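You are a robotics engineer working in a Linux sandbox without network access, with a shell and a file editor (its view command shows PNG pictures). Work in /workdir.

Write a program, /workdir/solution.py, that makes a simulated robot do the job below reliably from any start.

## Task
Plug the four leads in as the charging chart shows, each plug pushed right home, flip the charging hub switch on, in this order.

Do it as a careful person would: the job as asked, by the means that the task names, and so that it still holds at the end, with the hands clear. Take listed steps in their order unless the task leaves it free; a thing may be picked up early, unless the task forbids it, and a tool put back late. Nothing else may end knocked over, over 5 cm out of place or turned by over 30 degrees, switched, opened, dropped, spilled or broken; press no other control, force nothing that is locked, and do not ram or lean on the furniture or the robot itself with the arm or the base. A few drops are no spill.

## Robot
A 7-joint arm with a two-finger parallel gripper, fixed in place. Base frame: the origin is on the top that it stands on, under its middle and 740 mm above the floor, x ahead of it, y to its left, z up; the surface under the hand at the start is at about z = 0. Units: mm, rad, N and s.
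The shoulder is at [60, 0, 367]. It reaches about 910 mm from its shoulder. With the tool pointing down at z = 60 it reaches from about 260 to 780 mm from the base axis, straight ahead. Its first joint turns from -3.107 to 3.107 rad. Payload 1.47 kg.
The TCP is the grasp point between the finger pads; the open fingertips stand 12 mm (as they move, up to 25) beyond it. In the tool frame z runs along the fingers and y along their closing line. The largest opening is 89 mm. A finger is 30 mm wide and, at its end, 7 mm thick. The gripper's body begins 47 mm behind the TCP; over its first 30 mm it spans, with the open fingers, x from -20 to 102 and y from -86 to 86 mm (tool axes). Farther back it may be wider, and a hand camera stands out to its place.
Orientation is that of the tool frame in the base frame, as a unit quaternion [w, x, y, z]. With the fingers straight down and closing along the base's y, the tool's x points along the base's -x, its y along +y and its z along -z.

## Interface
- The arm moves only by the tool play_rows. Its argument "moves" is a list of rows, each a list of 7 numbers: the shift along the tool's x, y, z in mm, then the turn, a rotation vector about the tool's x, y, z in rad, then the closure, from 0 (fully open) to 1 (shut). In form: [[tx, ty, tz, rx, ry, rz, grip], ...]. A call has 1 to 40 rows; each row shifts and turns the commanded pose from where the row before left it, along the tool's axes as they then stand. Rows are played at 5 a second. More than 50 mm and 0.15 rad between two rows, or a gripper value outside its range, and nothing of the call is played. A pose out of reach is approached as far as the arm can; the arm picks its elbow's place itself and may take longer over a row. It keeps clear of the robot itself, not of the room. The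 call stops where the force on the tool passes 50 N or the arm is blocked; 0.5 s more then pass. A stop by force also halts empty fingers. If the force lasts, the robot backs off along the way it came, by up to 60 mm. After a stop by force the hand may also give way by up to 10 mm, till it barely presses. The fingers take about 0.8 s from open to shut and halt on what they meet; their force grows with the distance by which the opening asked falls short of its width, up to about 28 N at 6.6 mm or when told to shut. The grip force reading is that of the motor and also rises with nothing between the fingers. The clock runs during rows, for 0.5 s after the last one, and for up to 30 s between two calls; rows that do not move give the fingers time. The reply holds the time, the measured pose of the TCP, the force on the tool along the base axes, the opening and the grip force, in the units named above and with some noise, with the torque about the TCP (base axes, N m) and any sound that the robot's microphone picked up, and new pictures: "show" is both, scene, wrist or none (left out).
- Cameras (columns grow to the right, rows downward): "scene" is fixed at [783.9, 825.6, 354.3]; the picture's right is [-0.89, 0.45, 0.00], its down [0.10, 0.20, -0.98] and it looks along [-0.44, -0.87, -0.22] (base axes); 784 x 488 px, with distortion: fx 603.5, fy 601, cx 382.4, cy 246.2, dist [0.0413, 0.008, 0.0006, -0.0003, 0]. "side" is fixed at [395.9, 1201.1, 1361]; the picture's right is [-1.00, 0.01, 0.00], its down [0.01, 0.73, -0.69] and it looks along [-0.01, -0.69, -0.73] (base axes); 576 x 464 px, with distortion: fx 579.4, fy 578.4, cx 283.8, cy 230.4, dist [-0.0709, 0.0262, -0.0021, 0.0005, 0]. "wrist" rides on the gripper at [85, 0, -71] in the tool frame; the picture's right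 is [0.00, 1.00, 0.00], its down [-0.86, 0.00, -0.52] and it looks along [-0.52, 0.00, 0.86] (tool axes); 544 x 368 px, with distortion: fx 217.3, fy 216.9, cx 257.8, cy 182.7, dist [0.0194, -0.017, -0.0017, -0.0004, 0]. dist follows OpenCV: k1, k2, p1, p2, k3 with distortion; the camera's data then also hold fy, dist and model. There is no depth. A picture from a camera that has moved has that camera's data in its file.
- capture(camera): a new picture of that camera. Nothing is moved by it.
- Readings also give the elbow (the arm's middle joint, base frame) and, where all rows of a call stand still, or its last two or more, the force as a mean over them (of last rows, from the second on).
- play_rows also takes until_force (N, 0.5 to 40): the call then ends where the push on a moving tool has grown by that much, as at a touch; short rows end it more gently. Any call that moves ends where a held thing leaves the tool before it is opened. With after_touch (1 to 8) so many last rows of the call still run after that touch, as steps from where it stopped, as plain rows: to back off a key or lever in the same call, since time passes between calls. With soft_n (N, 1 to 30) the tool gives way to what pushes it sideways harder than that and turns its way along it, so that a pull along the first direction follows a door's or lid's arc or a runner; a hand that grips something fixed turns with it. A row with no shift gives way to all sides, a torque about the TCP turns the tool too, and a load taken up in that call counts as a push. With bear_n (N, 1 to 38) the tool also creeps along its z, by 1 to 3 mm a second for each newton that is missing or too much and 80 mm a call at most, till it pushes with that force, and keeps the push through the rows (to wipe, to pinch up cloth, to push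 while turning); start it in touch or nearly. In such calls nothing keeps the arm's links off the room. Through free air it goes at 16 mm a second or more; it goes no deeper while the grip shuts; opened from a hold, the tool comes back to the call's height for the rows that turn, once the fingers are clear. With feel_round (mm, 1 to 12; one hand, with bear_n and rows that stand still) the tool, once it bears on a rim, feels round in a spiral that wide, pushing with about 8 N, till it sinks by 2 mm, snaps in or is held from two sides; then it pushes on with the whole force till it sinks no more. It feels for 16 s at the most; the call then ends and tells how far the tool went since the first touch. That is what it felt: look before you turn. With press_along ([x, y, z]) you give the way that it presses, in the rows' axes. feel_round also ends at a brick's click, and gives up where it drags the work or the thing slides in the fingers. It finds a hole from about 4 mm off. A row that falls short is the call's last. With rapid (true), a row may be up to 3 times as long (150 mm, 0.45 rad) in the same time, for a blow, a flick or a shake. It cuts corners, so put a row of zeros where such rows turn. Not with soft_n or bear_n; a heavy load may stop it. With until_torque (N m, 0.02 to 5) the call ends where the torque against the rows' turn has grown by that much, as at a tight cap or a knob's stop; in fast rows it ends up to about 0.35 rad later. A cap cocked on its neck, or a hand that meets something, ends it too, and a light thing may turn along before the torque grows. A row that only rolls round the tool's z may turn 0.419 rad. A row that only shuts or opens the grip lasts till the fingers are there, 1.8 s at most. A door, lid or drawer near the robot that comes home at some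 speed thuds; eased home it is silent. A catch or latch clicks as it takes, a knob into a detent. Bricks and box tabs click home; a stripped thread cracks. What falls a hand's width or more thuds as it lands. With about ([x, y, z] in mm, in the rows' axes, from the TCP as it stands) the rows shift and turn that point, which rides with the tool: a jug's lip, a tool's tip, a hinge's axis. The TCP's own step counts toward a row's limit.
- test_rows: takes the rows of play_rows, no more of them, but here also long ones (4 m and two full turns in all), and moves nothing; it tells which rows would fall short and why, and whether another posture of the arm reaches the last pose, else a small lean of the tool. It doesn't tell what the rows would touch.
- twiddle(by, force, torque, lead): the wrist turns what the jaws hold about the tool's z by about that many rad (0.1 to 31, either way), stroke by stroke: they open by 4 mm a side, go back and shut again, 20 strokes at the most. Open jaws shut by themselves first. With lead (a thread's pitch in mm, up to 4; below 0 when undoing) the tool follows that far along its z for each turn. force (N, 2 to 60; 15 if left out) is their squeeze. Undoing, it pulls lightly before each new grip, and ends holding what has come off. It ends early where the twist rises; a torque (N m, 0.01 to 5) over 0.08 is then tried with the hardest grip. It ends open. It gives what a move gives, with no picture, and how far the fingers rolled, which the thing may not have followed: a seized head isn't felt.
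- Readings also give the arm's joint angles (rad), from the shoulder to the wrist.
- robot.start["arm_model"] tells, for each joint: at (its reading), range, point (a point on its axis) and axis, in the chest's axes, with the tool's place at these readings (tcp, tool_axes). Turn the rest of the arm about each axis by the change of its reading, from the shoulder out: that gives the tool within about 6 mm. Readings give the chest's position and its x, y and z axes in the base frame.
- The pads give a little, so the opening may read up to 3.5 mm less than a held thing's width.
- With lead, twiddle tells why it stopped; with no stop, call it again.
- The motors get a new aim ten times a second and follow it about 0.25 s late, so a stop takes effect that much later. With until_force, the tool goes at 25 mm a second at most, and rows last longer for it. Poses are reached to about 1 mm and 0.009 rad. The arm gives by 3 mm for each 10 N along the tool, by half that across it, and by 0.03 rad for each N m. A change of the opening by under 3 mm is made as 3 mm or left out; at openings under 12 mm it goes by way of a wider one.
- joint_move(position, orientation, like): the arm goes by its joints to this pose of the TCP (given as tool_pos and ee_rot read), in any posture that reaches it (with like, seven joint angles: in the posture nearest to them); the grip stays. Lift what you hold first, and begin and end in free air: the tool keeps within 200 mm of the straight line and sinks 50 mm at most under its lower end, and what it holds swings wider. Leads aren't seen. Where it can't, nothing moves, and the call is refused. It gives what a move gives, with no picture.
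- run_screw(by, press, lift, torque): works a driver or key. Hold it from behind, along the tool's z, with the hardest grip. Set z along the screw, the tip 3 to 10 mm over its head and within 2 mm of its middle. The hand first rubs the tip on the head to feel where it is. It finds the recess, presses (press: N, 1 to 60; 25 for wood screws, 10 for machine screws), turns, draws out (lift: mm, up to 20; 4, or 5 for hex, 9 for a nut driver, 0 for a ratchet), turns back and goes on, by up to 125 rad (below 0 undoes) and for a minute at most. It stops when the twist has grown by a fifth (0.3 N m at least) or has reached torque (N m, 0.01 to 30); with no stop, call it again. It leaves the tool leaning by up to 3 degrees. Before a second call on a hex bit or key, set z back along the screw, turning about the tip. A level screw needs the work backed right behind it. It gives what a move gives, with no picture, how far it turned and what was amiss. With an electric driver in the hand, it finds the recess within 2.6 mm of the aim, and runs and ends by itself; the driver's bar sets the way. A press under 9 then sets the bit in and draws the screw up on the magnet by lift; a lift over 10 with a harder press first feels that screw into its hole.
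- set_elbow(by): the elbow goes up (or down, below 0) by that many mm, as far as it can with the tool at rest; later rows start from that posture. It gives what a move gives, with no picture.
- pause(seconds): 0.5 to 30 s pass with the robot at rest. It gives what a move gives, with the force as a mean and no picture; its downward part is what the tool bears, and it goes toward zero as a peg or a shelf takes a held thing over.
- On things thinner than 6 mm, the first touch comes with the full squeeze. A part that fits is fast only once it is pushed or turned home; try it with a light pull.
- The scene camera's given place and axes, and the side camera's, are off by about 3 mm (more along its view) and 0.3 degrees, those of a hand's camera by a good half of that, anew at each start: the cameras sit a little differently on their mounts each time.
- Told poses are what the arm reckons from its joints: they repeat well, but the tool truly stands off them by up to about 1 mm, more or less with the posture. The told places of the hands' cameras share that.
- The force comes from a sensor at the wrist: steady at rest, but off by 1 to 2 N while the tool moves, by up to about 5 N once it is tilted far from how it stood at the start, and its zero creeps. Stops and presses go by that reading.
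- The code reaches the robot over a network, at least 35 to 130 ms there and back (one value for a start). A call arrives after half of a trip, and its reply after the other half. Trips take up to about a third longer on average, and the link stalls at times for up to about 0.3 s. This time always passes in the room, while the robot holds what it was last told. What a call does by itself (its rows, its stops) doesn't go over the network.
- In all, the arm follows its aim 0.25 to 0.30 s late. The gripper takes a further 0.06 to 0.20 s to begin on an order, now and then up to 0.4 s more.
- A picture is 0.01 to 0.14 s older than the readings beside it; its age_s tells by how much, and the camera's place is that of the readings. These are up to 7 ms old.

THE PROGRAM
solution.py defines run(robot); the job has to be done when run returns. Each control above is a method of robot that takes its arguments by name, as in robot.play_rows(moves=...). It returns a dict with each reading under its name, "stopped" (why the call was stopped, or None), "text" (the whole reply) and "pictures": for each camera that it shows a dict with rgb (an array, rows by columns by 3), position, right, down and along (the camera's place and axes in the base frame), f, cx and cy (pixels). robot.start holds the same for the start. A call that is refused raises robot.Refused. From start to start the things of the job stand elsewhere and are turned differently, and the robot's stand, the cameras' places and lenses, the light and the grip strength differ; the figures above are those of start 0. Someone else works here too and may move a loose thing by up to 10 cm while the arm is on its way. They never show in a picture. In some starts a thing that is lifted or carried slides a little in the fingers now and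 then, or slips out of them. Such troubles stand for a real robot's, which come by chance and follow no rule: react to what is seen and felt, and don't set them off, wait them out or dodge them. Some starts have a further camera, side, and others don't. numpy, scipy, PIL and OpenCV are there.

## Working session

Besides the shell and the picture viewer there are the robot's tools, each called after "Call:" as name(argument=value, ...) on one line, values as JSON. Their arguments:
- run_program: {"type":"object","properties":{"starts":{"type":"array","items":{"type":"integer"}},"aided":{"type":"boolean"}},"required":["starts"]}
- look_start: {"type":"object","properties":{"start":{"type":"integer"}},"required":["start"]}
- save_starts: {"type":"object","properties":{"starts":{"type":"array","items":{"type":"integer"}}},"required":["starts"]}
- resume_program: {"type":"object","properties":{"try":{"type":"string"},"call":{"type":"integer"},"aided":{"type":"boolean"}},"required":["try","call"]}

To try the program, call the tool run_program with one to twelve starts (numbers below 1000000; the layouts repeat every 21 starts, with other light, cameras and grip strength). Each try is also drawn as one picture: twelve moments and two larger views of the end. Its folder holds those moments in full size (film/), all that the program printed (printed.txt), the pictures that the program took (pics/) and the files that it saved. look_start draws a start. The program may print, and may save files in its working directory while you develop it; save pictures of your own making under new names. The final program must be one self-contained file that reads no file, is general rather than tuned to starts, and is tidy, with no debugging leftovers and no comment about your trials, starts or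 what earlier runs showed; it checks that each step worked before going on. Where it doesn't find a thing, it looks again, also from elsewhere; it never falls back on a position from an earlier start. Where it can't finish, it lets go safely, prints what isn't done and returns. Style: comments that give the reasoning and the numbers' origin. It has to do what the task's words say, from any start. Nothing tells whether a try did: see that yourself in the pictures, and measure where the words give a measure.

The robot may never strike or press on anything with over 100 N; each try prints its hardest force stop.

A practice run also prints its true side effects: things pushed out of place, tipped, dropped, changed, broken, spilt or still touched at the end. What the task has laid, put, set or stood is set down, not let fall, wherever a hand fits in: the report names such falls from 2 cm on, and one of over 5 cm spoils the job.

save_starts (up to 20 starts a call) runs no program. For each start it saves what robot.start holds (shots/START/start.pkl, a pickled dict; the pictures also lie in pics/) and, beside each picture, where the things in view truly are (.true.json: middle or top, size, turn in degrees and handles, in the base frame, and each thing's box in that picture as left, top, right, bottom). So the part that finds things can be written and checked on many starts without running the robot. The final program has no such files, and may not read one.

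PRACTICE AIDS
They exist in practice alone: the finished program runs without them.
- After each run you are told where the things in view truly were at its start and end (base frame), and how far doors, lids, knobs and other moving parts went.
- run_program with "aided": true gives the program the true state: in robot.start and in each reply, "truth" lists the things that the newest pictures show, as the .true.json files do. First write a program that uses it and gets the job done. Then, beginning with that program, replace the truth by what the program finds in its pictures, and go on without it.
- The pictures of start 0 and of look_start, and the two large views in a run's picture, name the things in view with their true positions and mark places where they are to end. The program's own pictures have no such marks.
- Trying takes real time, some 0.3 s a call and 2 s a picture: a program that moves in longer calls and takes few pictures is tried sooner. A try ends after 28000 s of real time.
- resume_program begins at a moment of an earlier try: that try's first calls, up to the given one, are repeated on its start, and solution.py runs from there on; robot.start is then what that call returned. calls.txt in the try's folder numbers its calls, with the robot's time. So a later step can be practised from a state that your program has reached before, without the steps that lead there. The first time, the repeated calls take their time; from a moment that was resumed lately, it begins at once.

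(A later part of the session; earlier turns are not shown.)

```bash
cd /workdir; sed -n 240,412p src/h_work.py
```

```text
        if by_cable:
            pivot = spot._replace(point=spot.point + moved)
        else:
            last = min(cable or [Spot(plug.middle, plug.yaw, 0, view)], key=lambda spot: abs(spot.run - run))
            lost = max(spot.run + 70 - last.run, 0)     # out of sight, the cable is taken to go straight on
            pivot = Spot(last.point - lost * heading(last.yaw), last.yaw, last.run + lost, view)
        self.lay_down(socket, plug.moved(moved), pivot, by_cable, 90.0 if rolled else 45.0, overview, roll)

    def put_back(self, socket, held, overview):
        """Lays a held plug on free table, to be taken afresh."""
        arm = self.arm
        if arm.gap < 3:
            return self.let_go(held.shape.width + 9)
        arm.shift((self.table + CARRY - held.front(arm)[2]) * UP, until_force=PULL_LIMIT)
        plug = held.plug(arm)
        upright = held.tool_pose(plug.place, frame(plug.yaw))
        for out in (0, 60, 120, 180):       # a hand that is rolled to reach far has to come nearer first
            pose = upright[0] - out * unit(plug.place * [1, 1, 0]), upright[1]
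            if self.clearance([pose]) > 2 and arm.reaches([pose]):
                arm.move([pose], until_force=PULL_LIMIT)
                break
        plug = held.plug(arm)
        anchor = self.anchor(socket)
        behind = plug.at(-140) if anchor is None else (plug.at(-140) + anchor.place - 120 * self.station.inward) / 2
        line = (plug.middle - behind) * [1, 1, 0]
        pivot = Spot(behind, plug.yaw + wrap(yaw_of(line) - plug.yaw), np.linalg.norm(line), overview)
        self.lay_down(socket, plug, pivot, False, 0.0, overview)

    # ---- carrying and pushing home

    def before(self, socket, held, out, left=0.0, up=0.0, roll=0.0):
        """The tool's pose with the plug's tip that far out from its socket."""
        front = socket.place + np.array([left, out + held.shape.tip, up + self.table + SAG]) @ self.station.axes
        return held.tool_pose(front, frame(self.station.yaw, roll))

    def route(self, socket, held, start):
        """A clear way for the arm from the lifted plug to its socket, with the roll and the tip's last distance."""
        short = wrap(self.station.yaw - yaw_of(start[1] @ held.axes[:, 0]))
        # The last joint turns against the yaw; where its range ends, the hand goes round the long way.
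        sweeps = sorted((short, short - np.sign(short) * 2 * np.pi),
                        key=lambda sweep: max(abs(self.arm.joints[6] - sweep), 3.0))
        cramped = bool(np.linalg.norm(socket.place[:2]) < 330)  # there the camera comes close to the robot's foot
        rolls = self.rolls(socket.place, ROLLS if held.shape.round else ROLLS[:1])
        detours = [-wide * self.station.inward for wide in (0, 70, 140)] + [90 * self.off_foot(socket.place)] * cramped
        for sweep, roll, out in itertools.product(sweeps, rolls, (10, 6, 3) if cramped else (10,)):
            over = self.before(socket, held, out if cramped else out + 4, up=CARRY - SOCKET_HEIGHT, roll=roll)
            ends = [over, self.before(socket, held, out, roll=roll)]
            half = turn(sweep / 2 * UP) @ start[1]
            for by in detours:
                poses = [(start[0] + by, start[1]), ((start[0] + over[0]) / 2 + by, half), (over[0] + by, over[1])] + ends
                if self.clearance(along_path(start, poses[:-1]), held.shape.width, held.points()) < 4:
                    continue
                if self.arm.reaches([start] + poses + [self.before(socket, held, -held.shape.tip - 22, roll=roll)]):
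                    self.log("route", np.degrees(sweep), roll, out, self.station.axes @ by)
                    return poses, roll, out
        raise Trouble("no way to the socket")

    def settle(self, pose):
        """Moves till the measured pose is the one asked for: pushes leave the robot's aim a little off."""
        arm = self.arm
        arm.move([pose], step=10)
        for _ in range(2):
            miss = pose[0] - arm.place
            if np.linalg.norm(miss) < 0.8:
                break
            arm.shift(0.7 * miss)

    def push(self, limit, play, give_up):
        """Pushes inward in small steps till the snap or the limit, then eases off; yields to side loads by up to play.

        A plug that is 4 degrees off jams, and the stretched arm sags and twists by as much: each step makes that good."""
        arm, inward, rest = self.arm, self.station.inward, self.arm.force
        across = self.station.axes[[0, 2]]
        # The arm gives by 0.3 mm for each newton at 500 from its shoulder, and by the lever's square elsewhere.
        gain = 0.2 * min(np.linalg.norm((arm.place - arm.kinematics.points[1])[:2]) / 500, 1.1) ** 2
        first, first_axes, aim_axes = arm.place, arm.axes, arm.aim_axes
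        arm.shift(22 * inward, step=2, until_force=4)
        for _ in range(22):
            force, stray = arm.force - rest, across @ (arm.place - first)
            push = -force @ inward
            self.log("  push", round(self.station.local(arm.place)[1], 1), self.station.axes @ force, stray, arm.sounds)
            if arm.heard("snap") or push > limit or give_up(push):
                break
            give = np.clip(gain * across @ force, -play - stray, play - stray)
            arm.move([(arm.aim + 2.5 * inward + np.clip(give, -1.0, 1.0) @ across,
                       arm.aim_axes @ turn(0.7 * turn_between(arm.axes, first_axes)))])
        arm.move([(arm.place, aim_axes)], step=8)
        self.ease_off(rest)

    def ease_off(self, rest):
        """Backs off till the force is near its rest: a push that is left over throws the hand forward when it lets go."""
        for _ in range(8):
            if (rest - self.arm.force) @ self.station.inward < 5:
                break
            self.arm.shift(-4 * self.station.inward)

    def feel_for_socket(self):
        """Has the robot rub the tip round on the face, in a spiral that finds a socket from 3 off; True if it sank in."""
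        arm, rest = self.arm, self.arm.force
        arm.play(arm.rows([(arm.aim, arm.aim_axes)] * 2), bear_n=9, feel_round=4,
                 press_along=[*map(float, arm.axes.T @ self.station.inward)])
        sank = "it sank" in (arm.stopped or "")
        self.log("feel", sank, self.station.axes @ (arm.force - rest), arm.sounds, (arm.stopped or "")[17:90])
        self.ease_off(rest)
        arm.aim, arm.aim_axes = arm.place, arm.axes     # the robot has moved its own aim
        return sank

    def enter(self, socket, held, roll, out):
        """Gets the tip into its socket, feeling for it where it meets the face, and pushes as the grip allows.

        Gives the tool's pose for taking the plug again."""
        arm, station = self.arm, self.station
        # The stiff arm near its base has to yield to the socket; the stretched one does, and has to be kept in line.
        limit, plays, drift = (GRIP_PUSH, (3.0, 3.0), 0.0) if socket.is_near else (FAR_PUSH, (1.5, 0.3), DRIFT)

        def depth():
            return (held.front(arm) - socket.place) @ station.inward + held.shape.tip

        def stuck(push):    # a tip that has entered goes on by 2 mm or more as the push grows to 11 N
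            if push > 2.5:
                depths.append(depth())
            return depth() > held.shape.tip + 3 or (push > 11 and not entered())

        def entered():
            return arm.heard("snap") or (bool(depths) and depths[-1] > min(depths[0] + 1.3, 2.5))

        for higher in (0, 2.5, -2.5):       # the socket's height is the least sure of its measures
            left, up = -drift * np.sign(station.left @ socket.place), drift + higher
            self.settle(self.before(socket, held, min(out, 6), left, up, roll))
            arm.sounds, depths = "", []
            self.log("try", left, up, self.station.local(arm.place)[1] + depth())
            self.push(limit, plays[0], stuck)
            if not entered():
                sank = self.feel_for_socket()
                depths.append(depth())
                self.log("felt", np.array(depths), station.axes @ (arm.place - self.before(socket, held, 0, roll=roll)[0]))
                if not sank and not entered():
                    continue
                left, _, up = station.axes @ (arm.place - self.before(socket, held, 0, roll=roll)[0])
            if not arm.heard("snap"):       # easing off has freed the side loads that jam a plug
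                self.log("caught")
                self.push(limit + 2, plays[1], lambda push: depth() > held.shape.tip + 3)
            # The hand may have slid along the plug, so its own place counts only near the reckoned one.
            place, axes = self.before(socket, held, -held.shape.tip, left, up, roll)
            place = place + np.clip(station.axes @ (arm.place - place), -1.5, 1.5) @ station.axes
            return place - 2 * station.inward + 3 * axes[:, 2], axes        # off the face, and deeper for a sure hold
        self.settle(self.before(socket, held, out, roll=roll))
        raise Trouble("the tip did not find its socket")

    def push_from_behind(self, socket):
        """Pushes a plug that sticks in its socket by its shoulders, with the fingers either side of the cable."""
        arm, station = self.arm, self.station
        behind = socket.place + self.table * UP - (socket.shape.tip + BODY + 5 + FINGER_HALF) * station.inward
        arm.grip(socket.shape.width + 9)
        for roll, lean in itertools.product(self.rolls(socket.place, ROLLS), (0.06, LEAN, -0.08)):
            axes = tool_frame(station.yaw, lean, roll)
            place = behind - (finger_reach(0) - 7.5) * axes[:, 2]
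            if np.linalg.norm(place - arm.place) > 55:
                try:
                    self.travel(place + 55 * UP, axes)
                except Trouble:
                    continue
            if arm.reaches([(place - 3 * station.inward, axes), (place + 40 * station.inward, axes)]):
                break
        else:
            raise Trouble("no room behind the plug")
        self.log("behind", roll, lean)
        arm.move([(place, axes)], until_force=6)
        self.settle((place, axes))
        arm.grip(7.0)       # the strain relief is 7 thick at the body
        arm.sounds = ""
        arm.shift(22 * station.inward, step=2, until_force=3)
        arm.move([(arm.place - station.inward, axes)])
```

```bash
cd /workdir; cat src/f_hand.py src/d_room.py; cat x18.py; echo ------; cat x19.py; echo -----; cat dev_job.py dev_rec.py
```

```text
# ---------------------------------------------------------------- grasps

LEAN = 0.15         # keeps the hand's body off the devices that stand on the docks
LEAST_LEAN = 0.11   # still does so by 3, and leaves the camera more room beside the robot's foot
HOLD_AT = 21.0      # the fingers' middle behind the body's front, which leaves 6 between them and the face
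CARRY = 55.0        # a carried plug rides this high: over the plugs that are in already
HOVER = 60.0        # from this height the camera sees the whole plug past the fingers


class Grasp:
    """The hand's pose for taking what lies at a point of the table by its sides."""

    def __init__(self, point, yaw, width, spare, table, lean=LEAN, roll=0.0):
        self.point, self.yaw, self.width, self.opening = point, yaw, width, width + 2 * spare
        self.spare, self.table, self.axes = spare, table, tool_frame(yaw, lean, roll)
        tips = np.r_[point[:2], table + FINGER_HALF * abs(np.sin(lean)) + (self.opening / 2 + 7) * abs(np.sin(roll))]
        self.place = tips - finger_reach(width) * self.axes[:, 2]

    def raised(self, height, back=0.0):
        return self.place + height * UP - back * heading(self.yaw), self.axes

    def is_like(self, other):
        return np.linalg.norm(self.point - other.point) < 30 and abs(wrap(self.yaw - other.yaw)) < 1

    def patch(self, along, across):
        return level_grid(np.r_[self.point[:2], self.table + CABLE / 2], self.yaw, along, across)

    def litter(self, view, plug):
        """The area of lead (mm2) that the fingers would land on or pinch, other than the plug itself."""
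        across = np.arange(self.width / 2 + 2, self.opening / 2 + 8.5)
        patch = self.patch(np.arange(-FINGER_HALF - 1, FINGER_HALF + 2), np.r_[-across, across])
        between = self.patch(np.arange(-FINGER_HALF, FINGER_HALF), np.arange(-self.width / 2, self.width / 2))
        others = view.leads - view.layers[plug.colour]
        return ((view.sample(view.leads, patch) * plug.beside(view, patch)).sum() + view.sample(others, between).sum()
                + 0.2 * (1 - view.sample(view.free, patch)).sum())


class Held:
    """A plug's pose in the tool frame."""

    def __init__(self, plug, place, axes):
        self.colour, self.shape = plug.colour, plug.shape
        self.place = axes.T @ (plug.place - place) * [1, 0, 1]      # the pads centre it and square it up
        way = unit(axes.T @ plug.axes[:, 0] * [1, 0, 1])
        side = np.array([0.0, -np.sign(way[0]), 0.0])
        self.axes = np.c_[way, side, np.cross(way, side)]

    def tool_pose(self, place, axes):
        """Where the tool has to be for the plug to have this pose."""
        tool_axes = axes @ self.axes.T
        return place - tool_axes @ self.place, tool_axes

    def front(self, arm):
        return arm.place + arm.axes @ self.place

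    def plug(self, arm):
        way = arm.axes @ self.axes[:, 0]
        return Plug(self.colour, self.shape, self.front(arm) - BODY / 2 * way, yaw_of(way))

    def slide(self, view):
        """By how many pixels the body's front and rear show up or down the picture from where they should."""
        place, axes = view.tool
        parts = [view.pixel((part @ self.axes.T + self.place) @ axes.T + place) for part in self.shape.parts[:2]]
        shown, shifts, moved = view.layers[self.colour] > 0.4, np.arange(-14, 15), []
        half = int(0.7 * self.shape.width)
        for end in (parts[0][:, 1].max(), parts[0][:, 1].min()):
            columns, rows = np.meshgrid(round(parts[0][:, 0].mean()) + np.arange(-half, half + 1),
                                        round(end) + np.arange(-7, 8))
            pixels = np.c_[columns.ravel(), rows.ravel()]
            model = (np.max([inside(part, pixels) for part in parts], 0) > 0).reshape(rows.shape)
            wrong = [np.abs(shown[rows + k, columns].mean(1) - model.mean(1)).mean() + 0.004 * abs(k) for k in shifts]
            moved.append(shifts[np.argmin(wrong)] if min(wrong) < 0.3 else shifts[-1])
        return np.array(moved)

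    def points(self):
        return np.concatenate(self.shape.parts) @ self.axes.T + self.place


# ---------------------------------------------------------------- the station and what stands round it

class Socket:
    """A port of the hub or a dock's socket; place is its middle in the face."""

    def __init__(self, name, shape, place):
        self.name, self.shape, self.place = name, shape, place
        self.label = self.seen_from = None      # a dock's name as a picture, and the camera's place for it
        self.colour = None      # the lead that the chart assigns to it
        self.filled = self.home = False         # a plug sticks in it; that plug is right home
        self.latched = False    # that plug has been heard to snap in, or has withstood a pull
        self.askew = False      # a tug on its cable has turned that plug in the socket
        self.way = []           # poses of the tool that lead from where that plug was lifted to where it sits
        self.posture = None     # the joint angles at the first of them
        self.failures = 0       # vain attempts at its plug
        self.balks = 0          # those since the plug was last laid down
        self.pushes = 0         # pushes that it got from behind
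        self.jams = 0           # times that it jammed on the way in
        self.squarings = 0      # times that it was squared up in the socket
        self.tumbles = 0        # times that it was found on edge or cornerwise
        self.drawn = 0          # times that it was drawn from under another lead
        self.tried = []         # where it was taken to be laid out

    @property
    def is_near(self):
        """Whether the arm gets here with its wrist flipped over, which then reaches 640."""
        return np.linalg.norm(self.place[:2]) < 620


class Station:
    """The row of hub and docks. Its axes: left as one faces the sockets, outward, up."""

    def __init__(self, origin, yaw):
        self.origin, self.yaw = origin, yaw     # the foot of the hub's face; the way that plugs go in
        self.inward, self.left = heading(yaw), heading(yaw + np.pi / 2)
        self.axes = np.array([self.left, -self.inward, UP])
        self.ports, self.docks = [], []

    @property
    def sockets(self):
        return self.ports + self.docks

    def at(self, left, out, up):
        return self.origin + np.array([left, out, up]) @ self.axes

    def local(self, points):
        return (points - self.origin) @ self.axes.T

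    def obstacles(self):
        """Boxes in the station's axes, measured in pictures and rounded up."""
        boxes = [((-94, -66, 0), (94, 0, 51)), ((-76, -62, 0), (-44, -30, 63)),     # the hub; its switch
                 ((-500, -400, 0), (500, -110, 275))]                               # the chart
        docks = [self.local(dock.place)[0] for dock in self.docks]
        for low, high in [(left - 43, left + 43) for left in docks] or [(-500, -150), (150, 500)]:
            boxes += [((low, -110, 0), (high, 0, 47)),                                          # a dock
                      ((low, -110, 0), (high, -16, 124)), ((low, -110, 0), (high, -30, 240))]   # its device
        for socket in self.sockets:
            if socket.filled:
                left, _, up = self.local(socket.place)
                boxes.append(((left - 9, 0, 0), (left + 9, BODY + 12, up + 6)))
        return np.array(boxes, float)

    def clearance(self, poses, gap, held=None):
        """The least room between the hand, at any of these poses, and what stands on the table."""
        hand = np.concatenate([box_points(*box) for box in hand_boxes(gap)] + ([] if held is None else [held]))
        points = np.concatenate([hand @ axes.T + place for place, axes in poses])
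        plate = box_distance(points, np.array([-300, -140, 0]), np.array([140, 210, 105]))  # the robot's own foot
        column = np.hypot(points[:, 0], points[:, 1]) - 100
        local = self.local(points)
        local = local[local[:, 1] < 120]
        near = [box_distance(local, low, high).min(initial=np.inf) for low, high in self.obstacles()]
        return min(plate.min(), column.min(), *near)


def along_path(start, poses, spacing=25.0):
    """The poses that rows pass through on their way."""
    passed, (place, axes) = [], start
    for goal, goal_axes in poses:
        spin = turn_between(axes, goal_axes)
        count = int(1 + (np.linalg.norm(goal - place) + 120 * np.linalg.norm(spin)) / spacing)
        passed += [(place + k / count * (goal - place), axes @ turn(k / count * spin)) for k in range(1, count + 1)]
        place, axes = goal, goal_axes
    return passed
RES=dict(model={'at': [1.00863, -0.31538, -0.40928, 2.23455, -0.13334, 1.20026, -2.47837], 'range': [[-3.05433, 3.05433], [-2.02458, 2.05949], [-3.05433, 3.05433], [-0.05236, 3.15905], [-3.05433, 3.05433], [-1.65806, 3.10669], [-3.05433, 3.05433]], 'point': [[60.0, 0.0, 0.0], [60.0, 0.0, 0.0], [11.6, -76.9, 278.6], [53.6, -49.3, 293.5], [333.0, 157.0, 241.3], [333.0, 157.0, 241.3], [392.8, 203.9, 144.3]], 'axis': [[0.0, 0.0, 1.0], [-0.8461, 0.533, 0.0], [-0.1653, -0.2624, 0.9507], [-0.5745, 0.8091, 0.1234], [0.7333, 0.5758, -0.3617], [-0.6178, 0.7864, -0.0006], [0.0007, -0.0002, -1.0]], 'slides': [False, False, False, False, False, False, False], 'tcp': [392.9, 203.9, -5.5], 'tool_axes': [[-1.0, -0.0026, -0.0007], [-0.0026, 1.0, -0.0002], [0.0007, -0.0002, -1.0]]},chest=[0.1, 0.0, 367.2],shift=[-1.3221620563545922, -0.08503392375755525, 0.6949050930990457],white=[160.0, 153.0, 138.0],switch=[522.0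, -41.0, 0.0])
def resumed(robot):
    r=Rec(robot); st=dict(robot.start); st.setdefault('arm_model',RES['model']); st.setdefault('chest position',RES['chest']); r.start=st
    j=Dev.__new__(Dev); j.arm=Arm(r); a=j.arm; j.white=np.array(RES['white'],np.float32); j.colours=COL; j.touches=[0.0]
    a.opening=a.gap
    T=j.station=Station(np.array([487,65.,0])+60*U_+46*N_,-np.pi/4)
    T.ports=[Socket(f'port{k+1}',WIDE,T.at(l,0,SOCKET_HEIGHT)) for k,l in enumerate(PORTS_AT)]
    T.docks=[Socket(n,sh,T.at(l,o,SOCKET_HEIGHT)) for n,sh,l,o in (('baby',NARROW,224.5,0),('tooth',ROUND,335,0),('face',NARROW,-336.9,1),('night',ROUND,-225,0))]
    for k,s in enumerate(T.sockets): s.colour=k%4
    return j
def run(robot):
  try:
    j=resumed(robot); a=j.arm; T=j.station; r=a.robot
    j.log('at',T.local(a.place),a.place,a.joints,T.axes@a.axes[:,2],T.axes@a.axes[:,0],a.gap,a.force)
    if robot.start['time_s']>500:
        for c in('scene','side','wrist'):
            try: cv2.imwrite(f'm_{c}.png',np.asarray(robot.capture(camera=c)['pictures'][c]['rgb'])[...,::-1])
            except Exception as e: pass
        j.log('clear',j.clearance([(a.place,a.axes)]))
        near=max(0.0,340-np.linalg.norm(a.aim[:2])); by=80*UP+1.2*near*j.off_foot(a.aim)
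        j.log('by',by,j.clearance(along_path((a.aim,a.aim_axes),[(a.aim+by,a.aim_axes)])))
        a.shift(by,step=3,until_force=5); j.log('after',T.local(a.place),a.force,str(r.last['wrist_torque']),str(a.stopped)[:60])
        for c in('scene','side','wrist'):
            try: cv2.imwrite(f'n_{c}.png',np.asarray(robot.capture(camera=c)['pictures'][c]['rgb'])[...,::-1])
            except Exception as e: pass
        return
    so=T.docks[2]; plug=Plug(2,NARROW,T.at(6,144,4.5),np.radians(69))
    for lean in (LEAN,LEAST_LEAN):
        g=Grasp(plug.at(-HOLD_AT),plug.yaw,14,5,0,lean); h=Held(plug,g.place,g.axes)
        R=a.reaches
        def reaches(p):
            ok=R(p); j.log('  test',len(p),ok,' '.join(a.why.split('\n'))[:330]); return ok
        a.reaches=reaches
        try: j.route(so,h,g.raised(CARRY-5))
        except Trouble: j.log('no route',lean)
        a.reaches=R
  except Exception:
    import traceback; print(traceback.format_exc()[-900:])
------
RES=dict(model={'at': [1.00863, -0.31538, -0.40928, 2.23455, -0.13334, 1.20026, -2.47837], 'range': [[-3.05433, 3.05433], [-2.02458, 2.05949], [-3.05433, 3.05433], [-0.05236, 3.15905], [-3.05433, 3.05433], [-1.65806, 3.10669], [-3.05433, 3.05433]], 'point': [[60.0, 0.0, 0.0], [60.0, 0.0, 0.0], [11.6, -76.9, 278.6], [53.6, -49.3, 293.5], [333.0, 157.0, 241.3], [333.0, 157.0, 241.3], [392.8, 203.9, 144.3]], 'axis': [[0.0, 0.0, 1.0], [-0.8461, 0.533, 0.0], [-0.1653, -0.2624, 0.9507], [-0.5745, 0.8091, 0.1234], [0.7333, 0.5758, -0.3617], [-0.6178, 0.7864, -0.0006], [0.0007, -0.0002, -1.0]], 'slides': [False, False, False, False, False, False, False], 'tcp': [392.9, 203.9, -5.5], 'tool_axes': [[-1.0, -0.0026, -0.0007], [-0.0026, 1.0, -0.0002], [0.0007, -0.0002, -1.0]]},chest=[0.1, 0.0, 367.2],shift=[-1.3221620563545922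, -0.08503392375755525, 0.6949050930990457],white=[160.0, 153.0, 138.0],switch=[522.0, -41.0, 0.0])
def resumed(robot):
    r=Rec(robot); st=dict(robot.start); st.setdefault('arm_model',RES['model']); st.setdefault('chest position',RES['chest']); r.start=st
    j=Dev.__new__(Dev); j.arm=Arm(r); a=j.arm; j.white=np.array(RES['white'],np.float32); j.colours=COL; j.touches=[0.0]
    a.opening=a.gap
    T=j.station=Station(np.array([487,65.,0])+60*U_+46*N_,-np.pi/4)
    T.ports=[Socket(f'port{k+1}',WIDE,T.at(l,0,SOCKET_HEIGHT)) for k,l in enumerate(PORTS_AT)]
    T.docks=[Socket(n,sh,T.at(l,o,SOCKET_HEIGHT)) for n,sh,l,o in (('baby',NARROW,224.5,0),('tooth',ROUND,335,0),('face',NARROW,-336.9,1),('night',ROUND,-225,0))]
    for k,s in enumerate(T.sockets): s.colour=k%4
    return j

def run(robot):
  try:
    j=resumed(robot); a=j.arm; T=j.station; r=a.robot; K=a.kinematics; so=T.docks[2]
    j.log=lambda *w: Dev.log(j,*w) if w[0] not in('travel','route') else None
    def why(): return a.why[18:110].replace("the arm would meet the robot's","")
    for l,o,yaw in ((-69,239,-79),(-65,76,-23),(135,96,42),(-150,100,-70),(-200,90,-100),(-120,130,-45),(-200,80,-45)):
      for sw in (0.2,0.7,1.1,-0.5):
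        plug=Plug(2,NARROW,T.at(l,o,4.5),np.radians(yaw)); g=Grasp(plug.at(-HOLD_AT),plug.yaw,14,5,0,LEAN)
        q=K.solve(*g.raised(HOVER+30),sw)
        if q is None: j.log(l,o,yaw,sw,'no ik'); continue
        try: j.travel(*g.raised(HOVER+30),joints=q)
        except Trouble as t: j.log(l,o,yaw,sw,str(t)); continue
        res=[]
        for lean in (LEAN,LEAST_LEAN):
            g=Grasp(plug.at(-HOLD_AT),plug.yaw,14,5,0,lean); h=Held(plug,g.place,g.axes); ws=[]; R=a.reaches
            def reaches(p): ok=R(p); ws.append(why()); return ok
            a.reaches=reaches
            try: res.append(('out',j.route(so,h,g.raised(CARRY-5))[2],len(ws)))
            except Trouble: res.append(ws[min(5,len(ws)-1)] if ws else 'clear')
            a.reaches=R
        j.log(l,o,yaw,sw,round(K.swivel(K.forward(a.joints)[2]),2),a.joints,res)
  except Exception:
    import traceback; print(traceback.format_exc()[-900:])
-----
NAMES=['orange','teal','red','purple']
COL=[.85*np.exp(1j*np.radians(25)),.67*np.exp(1j*np.radians(-173.6)),1.05*np.exp(1j*np.radians(-.6)),.51*np.exp(1j*np.radians(-107))]
def tplug(t):
    sh={'wide':WIDE,'narrow':NARROW,'round':ROUND}[t['name'].split()[1]]; yaw=np.radians(t['yaw']+90)
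    return Plug(NAMES.index(t['name'].split()[0]),sh,np.array(t['centre'],float)+({'wide':15.5,'narrow':17,'round':15}[sh.name]-15)*heading(yaw),yaw)
class Dev(Job):
    def log(s,*w):
        r=s.arm.robot; o=[]
        for x in w:
            if isinstance(x,Plug):
                t=r.truth.get(f'{NAMES[x.colour]} {x.shape.name} plug'); 
                x=f"<{NAMES[x.colour]} {x.shape.name} {s.station.local(x.middle)[:2].round()} yaw {np.degrees(wrap(x.yaw)):.0f} mis {x.misfit:.2f}"+(f" roll {np.degrees(x.roll):.0f} dip {np.degrees(x.dip):.0f} up {x.middle[2]-x.shape.rest(x.roll,x.dip):.1f}" if x.roll or x.dip else '')+(f" | err {((x.place-tplug(t).place)@x.axes).round(1)} tilt {t['tilt']} z {t['foot_top_z']}>" if t else '>')
            elif isinstance(x,np.ndarray): x=str(x.astype(float).round(2 if np.abs(np.nan_to_num(x)).max()<4 else 1).tolist()).replace(",","")
            elif isinstance(x,float): x=round(float(x),2)
            elif isinstance(x,str) and x.startswith('Traceback') and 'Trouble: ' in x.splitlines()[-1]: x=x.splitlines()[-1].split('Trouble: ')[1]
            elif isinstance(x,str) and x.startswith('stopped'): x='STOP '+x[15:40]
            o.append(str(x))
        with open('dev.txt','a') as f: f.write(f"{r.n:4d} {r.last['time_s']:6.1f} "+' '.join(o)+'\n')
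    def look(s):
        import sys; f=sys._getframe(1)
        while f.f_code.co_name.startswith('look') or f.f_code.co_name[0]=='<': f=f.f_back
        n=f.f_code.co_name; tag=dict(examine='top',measure='side',pick_up='hover',check_hold='lifted',find_chart='chart',find_hub='hub',find_docks='docks',underpass='cross',rocker_shown='switch',run='end').get(n,n)
        r=s.arm.robot; r.tag=tag; r.extra=dict(shift=s.arm.camera_shift,held=(lambda h:h and (h.colour,h.shape.name,h.place,h.axes))(getattr(s,'held',None)))
        v=Job.look(s); s.log('pic',r.k-1,tag)
        if tag in('lifted','ready'):
            h=s.held; t=r.truth.get(f'{NAMES[h.colour]} {h.shape.name} plug')
            if t: A=s.arm.axes@h.axes; s.log('true',(np.array(t['centre'])-h.front(s.arm))@A+[{'wide':15.5,'narrow':17,'round':15}[h.shape.name],0,0],90-t['tilt'],'UPSIDE' if not h.shape.round and heading(np.radians(t['yaw']+90))@A[:,0]<0 else '')
        return v
ATTEMPTS=40
def run(robot):
    r=Rec(robot); j=Dev(r); a=j.arm; ok=None; np.random.seed(1)
    try:
        j.learn_station(); st=j.station
        if 'charging hub switch' in r.truth:
            sw=np.array(r.truth['charging hub switch']['centre'],float); sw[2]=0; T=Station(sw+60*U_+46*N_,-np.pi/4)
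            j.log('station',np.degrees(st.yaw),*[T.local(s.place) for s in st.sockets[::3]+st.docks],[d.shape.name for d in st.docks])
        for s,n in zip(st.sockets,'port1 port2 port3 port4 baby tooth face night'.split()): s.name=n
        ok=j.plug_all() and j.switch_on(); j.withdraw(); j.look_at_row(0,120,390,-.3)
        print(ok,[s.name for s in st.sockets if not s.home],sum(s.failures for s in st.sockets))
    except Exception:
        import traceback; j.log(traceback.format_exc()); print('CRASH')


# ======== development only ========
import pickle
class Rec:
    def __init__(s,robot):
        s._r=robot; s.start=robot.start; s.Refused=robot.Refused; s.log=[]; s.tag=''; s.last=robot.start; s.truth={}; s.n=0; s.k=0; s.extra=None
        s._t(robot.start)
    def _t(s,rep):
        for t in rep.get('truth') or []: s.truth[t['name']]=t
    def __getattr__(s,name):
        f=getattr(s._r,name)
        def g(**k):
            s.n+=1
            rep=f(**k); s._t(rep)
            if 'tool_pos' in rep: s.last=rep
            if rep.get('stopped') and not k.get('until_force') or ' 50 N' in str(rep.get('stopped')): open('dev.txt','a').write(f"{s.n:4d} {s.last['time_s']:6.1f} HARD {name} {rep['stopped'][:110]}\n")
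            if name=='capture':
                pic=dict(rep['pictures'][k['camera']]); pic['rgb']=cv2.imencode('.png',np.asarray(pic['rgb']),[cv2.IMWRITE_PNG_COMPRESSION,1])[1]
                e=dict(tag=s.tag,n=s.n,cam=k['camera'],pic=pic,p=s.last['tool_pos'],q=s.last['ee_rot'],gap=s.last['finger_gap'],truth=rep.get('truth'),t=s.last['time_s'],extra=s.extra); s.k+=1
                with open('log.pkl','ab') as fh: pickle.dump(e,fh)
            return rep
        return g
U_=np.array([.70711,.70711,0]);N_=np.array([-.70711,.70711,0])
```

```bash
cd /workdir; cat src/g_job.py
```

```text
# ---------------------------------------------------------------- getting about and looking

class Worker:
    """The arm with what it knows of the table: moves clear of things and takes pictures."""

    def __init__(self, robot):
        self.arm = Arm(robot)
        self.first_view = View(robot.start["pictures"]["wrist"])
        self.arm.camera_shift = camera_shift(self.first_view, self.arm)
        self.white = table_colour(self.first_view)
        self.station = None
        self.colours = []
        self.touches = [0.0]    # heights at which the table was felt; it is told to be at about 0

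    @property
    def table(self):
        return float(np.median(self.touches))

    def look(self):
        view = self.arm.look()
        if self.colours:
            paint(view, self.white, self.colours)
        return view

    def clearance(self, poses, gap=None, held=None):
        if self.station is None:    # nothing on the table is taller than the chart, 265
            return min(place[2] for place, _ in poses) - 290
        return self.station.clearance(poses, self.arm.gap if gap is None else gap, held)

    def swing_is_clear(self, first, last):
        """Whether the hand stays clear while the joints go evenly from one posture to the other."""
        count = int(3 + np.abs(last - first).max() / 0.12)
        poses = [self.arm.kinematics.forward(joints)[:2] for joints in np.linspace(first, last, count)]
        places = np.array([place for place, _ in poses])
        lower = places[[0, -1], 2].min()
        # The robot refuses a swing that sinks by 50 or strays by 200.
        return (places[:, 2].min() > max(min(lower - 12, 130), lower - 45)
                and np.linalg.norm(places - np.linspace(places[0], places[-1], count), axis=1).max() < 180
                and self.clearance(poses) > min(25.0, self.clearance([poses[0], poses[-1]]) - 4))

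    def stops(self, first, last, splits):
        """Postures that lead from the first to the last by clear swings; None if there are none."""
        if self.swing_is_clear(first, last):
            return [last]
        kinematics = self.arm.kinematics
        halfway = (kinematics.forward(first)[0] + kinematics.forward(last)[0]) / 2
        outward = -self.station.inward if self.station else np.zeros(3)
        clear_of_foot = max(0.0, 300 - np.linalg.norm(halfway[:2])) * unit(halfway * [1, 1, 0])
        for up, out in ((40, 30), (130, 70), (200, 130), (260, 30)) if splits else ():
            middle = kinematics.nudged((first + last) / 2, halfway + up * UP + out * outward + clear_of_foot)
            if self.clearance([kinematics.forward(middle)[:2]]) > 15:
                before = self.stops(first, middle, splits - 1)
                after = before and self.stops(middle, last, splits - 1)
                if after:
                    return before + after
        return None

    def off_foot(self, place):
        """The way along the row that leads away from the robot's foot."""
        return self.station.left * np.sign(self.station.left @ place)

    def rise(self, height):
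        """Lifts the hand; near the robot's foot it also moves off, or the elbow would have to fold too far."""
        near = max(0.0, 340 - np.linalg.norm(self.arm.aim[:2]))
        self.arm.shift(height * UP + (1.2 * near * self.off_foot(self.arm.aim) if self.station else 0))

    def travel(self, place, axes, may_flip=True, joints=None):
        """Goes to a pose by the joints, so that the arm arrives in a known posture, or in the one given."""
        arm = self.arm
        goal = arm.kinematics.posture(place, axes, may_flip) if joints is None else joints
        if goal is None or self.clearance([(place, axes)]) < 4:
            raise Trouble("out of reach")
        last = goal if goal[3] < FOLD else arm.kinematics.nudged(goal, place + 30 * UP)     # rows do the rest
        for rise in (0, 80, 110):
            if rise:
                self.rise(np.clip(450 - arm.place[2], 0, rise))
            stops = next(filter(None, (self.stops(arm.joints, last, splits) for splits in (1, 2, 3))), [])
            self.log("travel", rise, len(stops))
            with contextlib.suppress(arm.robot.Refused):    # then nothing has moved, and rows may still get there
                for stop in stops:
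                    arm.take_posture(*((place, axes) if stop is goal else arm.kinematics.forward(stop)[:2]), stop)
                    if arm.stopped:
                        self.log("travel stopped", arm.stopped)
                        break
            line = [(place, axes)]
            if (stops and not arm.is_at(place, axes) and not arm.stopped
                    and self.clearance(along_path((arm.aim, arm.aim_axes), line)) > 6 and arm.reaches(line)):
                arm.move(line)
            if arm.is_at(place, axes):
                return
            self.log("not there", goal, round(self.clearance(along_path((arm.aim, arm.aim_axes), line))), getattr(arm, "why", "")[:200])
        raise Trouble("no clear way for the arm")

    def rolls(self, place, angles):
        """Rolls about the plugs' way that ease the reach: the wrist comes nearer at far places, goes off at near ones."""
        return np.sign(self.station.left @ place) * np.sign(np.linalg.norm(place[:2]) - 450) * np.array(angles)

    def look_from(self, camera, turns):
        """A picture with the camera at a place, in the first of the hand's turns that the arm can take."""
        for axes in turns:
            try:
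                self.travel(camera - axes @ CAMERA_AT, axes)
            except Trouble:
                continue
            return self.look()
        return None

    def look_at_row(self, left, out, up, lean):
        """A picture toward the row from a place in its axes."""
        camera = self.station.at(left, out, up)
        turns = [tool_frame(self.station.yaw, lean, roll) for roll in self.rolls(camera, (0, 0.3, 0.6))]
        return self.look_from(camera, turns)

    # ---- learning the station

    def find_hub(self):
        """Looks down from several places till the hub shows, then measures its ports from the front."""
        stands = [None] + [(np.array([x, y, 450.0]), yaw) for x, y in ((360, 100), (360, -120), (480, 0), (360, 300))
                           for yaw in (-0.8, 0.3)]
        for stand in stands:
            self.station = None
            view = self.look_from(stand[0], [tool_frame(stand[1], -0.2)]) if stand else self.look()
            self.station = spot_hub(view) if view else None
            if self.station is None:
                continue
            for left, out, up in ((0, 165, 115), (50, 150, 100), (-50, 150, 130)):
                view = self.look_at_row(left, out, up, 0.5)
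                measured = measure_hub(view, self.station) if view else None
                if measured:
                    self.station = measured
                    return
        raise Trouble("the hub was not found")

    def find_chart(self):
        """The chart leans behind the hub; its rows give the leads' colours and the docks' names."""
        for left, out, up in ((20, 15, 330), (-60, 25, 350), (100, 25, 350), (20, 70, 400),
                              (-140, 50, 380), (190, 50, 380)):
            view = self.look_at_row(left, out, up, 0.55)
            rows = read_chart(view, self.white) if view else None
            if rows:
                self.colours = [colour for colour, _ in rows]
                return [name for _, name in rows]
        raise Trouble("the chart could not be read")

    def find_docks(self, names):
        """Looks along the row on both sides of the hub till every name of the chart is found on a dock."""
        seen = []
        for left, out, up in ((260, 180, 130), (-260, 155, 135), (190, 200, 150), (-190, 180, 150),
                              (330, 160, 110), (-320, 150, 110)):
            view = self.look_at_row(left, out, up, 0.5 if left > 0 else 0.33)
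            seen += spot_docks(view, self.station) if view else []
            scores = np.array([[likeness(name, dock.label) for name in names] for dock in seen]).reshape(-1, len(names))
            scores = np.where(scores == scores.max(1, keepdims=True), scores, 0)
            if len(seen) and scores.max(0).min() > 0.6:     # a wrong name matches by 0.5 at most, the right one by 0.8
                docks = [seen[k] for k in scores.argmax(0)]
                if min(np.linalg.norm(a.place - b.place) for a, b in itertools.combinations(docks, 2)) > 50:
                    return docks
        raise Trouble("not all docks were found")

    def learn_station(self):
        self.find_hub()
        docks = self.find_docks(self.find_chart())
        hub = self.station
        # All sockets are level: where the docks' rays pass that height, the row's long line is found.
        level = hub.origin[2] + SOCKET_HEIGHT
        places = [d.seen_from + (d.place - d.seen_from) * (level - d.seen_from[2]) / (d.place[2] - d.seen_from[2])
                  for d in docks]
        lefts, outs, _ = hub.local(np.array(places + [hub.origin])).T
        station = self.station = Station(hub.origin * [1, 1, 0], hub.yaw + np.arctan(np.polyfit(lefts, outs, 1)[0]))
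        station.ports = [Socket(f"hub port {k + 1}", WIDE, station.at(left, 0, SOCKET_HEIGHT))
                         for k, left in enumerate(PORTS_AT)]
        station.docks = docks
        for row, (port, dock) in enumerate(zip(station.ports, docks)):
            ray = dock.place - dock.seen_from
            dock.place = dock.seen_from + ray * station.local(dock.seen_from)[1] / (ray @ station.inward)
            dock.place[2] = SOCKET_HEIGHT
            dock.name = f"the dock of chart row {row + 1}"
            port.colour = dock.colour = row

    # ---- finding the plugs

    def seated(self, socket):
        return Plug(socket.colour, socket.shape, socket.place - BODY / 2 * self.station.inward, self.station.yaw)

    def loose_plugs(self, view, colour):
        """The lead's plugs that are not in yet, as far as the picture shows them: {socket: plug}."""
        sockets = [s for s in self.station.sockets if s.colour == colour]

        def usable(points):
            left, out, _ = np.moveaxis(self.station.local(points), -1, 0)
            off_docks = np.min([np.abs(left - self.station.local(dock.place)[0]) for dock in self.station.docks], 0)
            ok = (out > 2) | ((out > -50) & (np.abs(left) > HUB_HALF) & (off_docks > 42))     # or in a gap of the row
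            for socket in sockets:
                if socket.filled:
                    shown = view.on_plane(view.pixel(self.seated(socket).middle), points[0, 0], UP)
                    ok &= np.linalg.norm(points - shown, axis=-1) > 20
            return ok

        def cost(plugs):
            found = [plug for plug in plugs if plug]
            if len(found) == 2 and np.linalg.norm(found[0].middle - found[1].middle) < 11:
                return np.inf
            return sum(plug.misfit if plug else 0.4 for plug in plugs)

        wanted = [s for s in sockets if not s.filled]
        fits = [[plug.fitted([view]) for plug in spot_plugs(view, colour, s.shape, self.table, usable)] for s in wanted]
        options = [[plug for plug in plugs if usable(plug.middle[None, None])] + [None] for plugs in fits]
        return {s: plug for s, plug in zip(wanted, min(itertools.product(*options), key=cost)) if plug}

    def survey(self, enough):
        """The loose plugs, {socket: (plug, view)}, each as it was seen best; looks on till enough of them are sure."""
        found, sure = {}, set()
        wanted = [s for s in self.station.sockets if not s.filled]
        for left, out in ((0, 120), (0, 300), (230, 130), (-230, 120), (120, 60), (-120, 60)):
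            view = self.look_at_row(left, out, 390, -0.3)
            for colour in {s.colour for s in wanted if s not in sure} if view else ():
                for socket, plug in self.loose_plugs(view, colour).items():
                    if socket not in found or plug.misfit < found[socket][0].misfit - 0.03:
                        found[socket] = plug, view
            sure = {socket for socket, (plug, _) in found.items() if plug.misfit < 0.18 and plug.shown > SHOWN}
            if enough(sure) or len(sure) == len(wanted):
                break
        return found

    def look_down_on(self, point, yaw):
        """A close picture from straight above a point, if possible with the hand turned to yaw."""
        ways = [yaw, *(self.station.yaw + np.array([0, -1.3, -2.2, 1.2])), yaw_of(point)]
        for height, lean, way in itertools.product((190, 270, 350), (-0.3, -0.05, 0.3), ways):
            view = self.look_from(np.r_[point[:2], height], [tool_frame(way, lean)])
            if view:
                return view
        raise Trouble("no place to look from")

    def examine(self, socket, plug):
        """Finds a plug again from close above; someone may have moved it since it was seen."""
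        for aside in (0, 0, 70, -70):       # from the side, the camera sees under a cable that arches over the plug
            view = self.look_down_on(plug.at(-BODY - 5) + aside * heading(plug.yaw + np.pi / 2), plug.yaw)
            fits = filter(None, (self.loose_plugs(view, socket.colour).get(socket), plug.fitted([view])))
            seen = min((fit for fit in fits if fit.shown > SHOWN), default=None,
                       key=lambda fit: fit.misfit + 0.1 * (np.linalg.norm(fit.middle - plug.middle) > 30))
            self.log("top", seen)
            if seen and np.linalg.norm(seen.middle - plug.middle) < 30:
                return self.measure(seen, view), view
            plug = seen or plug
        raise Trouble("the plug is not where it was seen")

    def measure(self, plug, view):
        """The plug's pose with its dip, from two more pictures to either side: a bent cable may lift its rear."""
        arm, views = self.arm, [view]
        place, axes = view.tool
        for side in (1, -1):
            for aside in (95, 60):
                pose = [(place + side * aside * heading(plug.yaw + np.pi / 2), axes)]
                if self.clearance(along_path((arm.aim, arm.aim_axes), pose)) > 8 and arm.reaches(pose):
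                    arm.move(pose)
                    views.append(self.look())
                    break
        tilted = plug.fitted(views, (0, 1, 2, 3, 5))
        self.log("stereo", tilted)
        if len(views) > 1 and tilted.misfit < 0.2 and abs(tilted.dip) > 0.06:   # a level plug reads 0.04 at most
            return tilted.resting(self.table, tilted.dip).fitted([view])
        return plug

    def underpass(self, plug, view, overview, length):
        """The last spot within that length where a plug's cable runs under a lead to the hub's other side; else None.

        Carried off over such a lead, the plug would hook its cable round it, and the two would pull each other taut."""
        sides = {dock.colour: self.station.local(dock.place)[0] > 0 for dock in self.station.docks}
        others = {s.colour for s in self.station.sockets if s.filled and sides[s.colour] != sides[plug.colour]}
        close, seen_at = view, np.inf
        for spot, other in itertools.product(follow_cable([view, overview], plug, self.table, length)[::-1], others):
            if (patch_at(spot.view, other, spot.point, 6) > 0.5).sum() > 25:
                if spot.view is view:
                    close = view
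                elif seen_at - spot.run > 60:       # only a close picture tells which is on top
                    close, seen_at = self.look_down_on(spot.point, spot.yaw), spot.run
                if runs_under(close, spot.point, plug.colour, other):
                    return spot._replace(view=close)
        return None

    def stands_out(self, socket, view):
        """How far a socket's plug stands out from home in a picture, None if there is none; notes if it is askew."""
        seated, view = self.seated(socket), copy.copy(view)
        # The glossy face mirrors the plug, which would make it seem longer.
        mirrored = view.pixel(socket.shape.parts[0] * [-1, 1.4, 1] @ seated.axes.T + seated.at(2))
        view.free = cv2.fillConvexPoly(view.free.copy(), cv2.convexHull(mirrored.round().astype(np.int32)), 0.0)
        plug = seated.fitted([view])
        out, aside, _ = (seated.place - plug.place) @ seated.axes
        self.log("check", socket.name, out, aside, plug.misfit, np.degrees(wrap(plug.yaw - seated.yaw)), plug.shown)
        turned = abs(wrap(plug.yaw - seated.yaw))
        # At an empty socket the fit wanders off to where nothing can be seen.
        if plug.shown < SHOWN or plug.misfit > 0.35 or abs(aside) > 4 or turned > 0.45 or out < -7:
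            return None
        if out > socket.shape.tip + 1.5:    # so one that has dropped to the table seems from the camera's side
            return None
        socket.askew = turned > 0.1     # a cable's own spring turns a plug by up to 0.07, and this is read to 0.02
        return out
```

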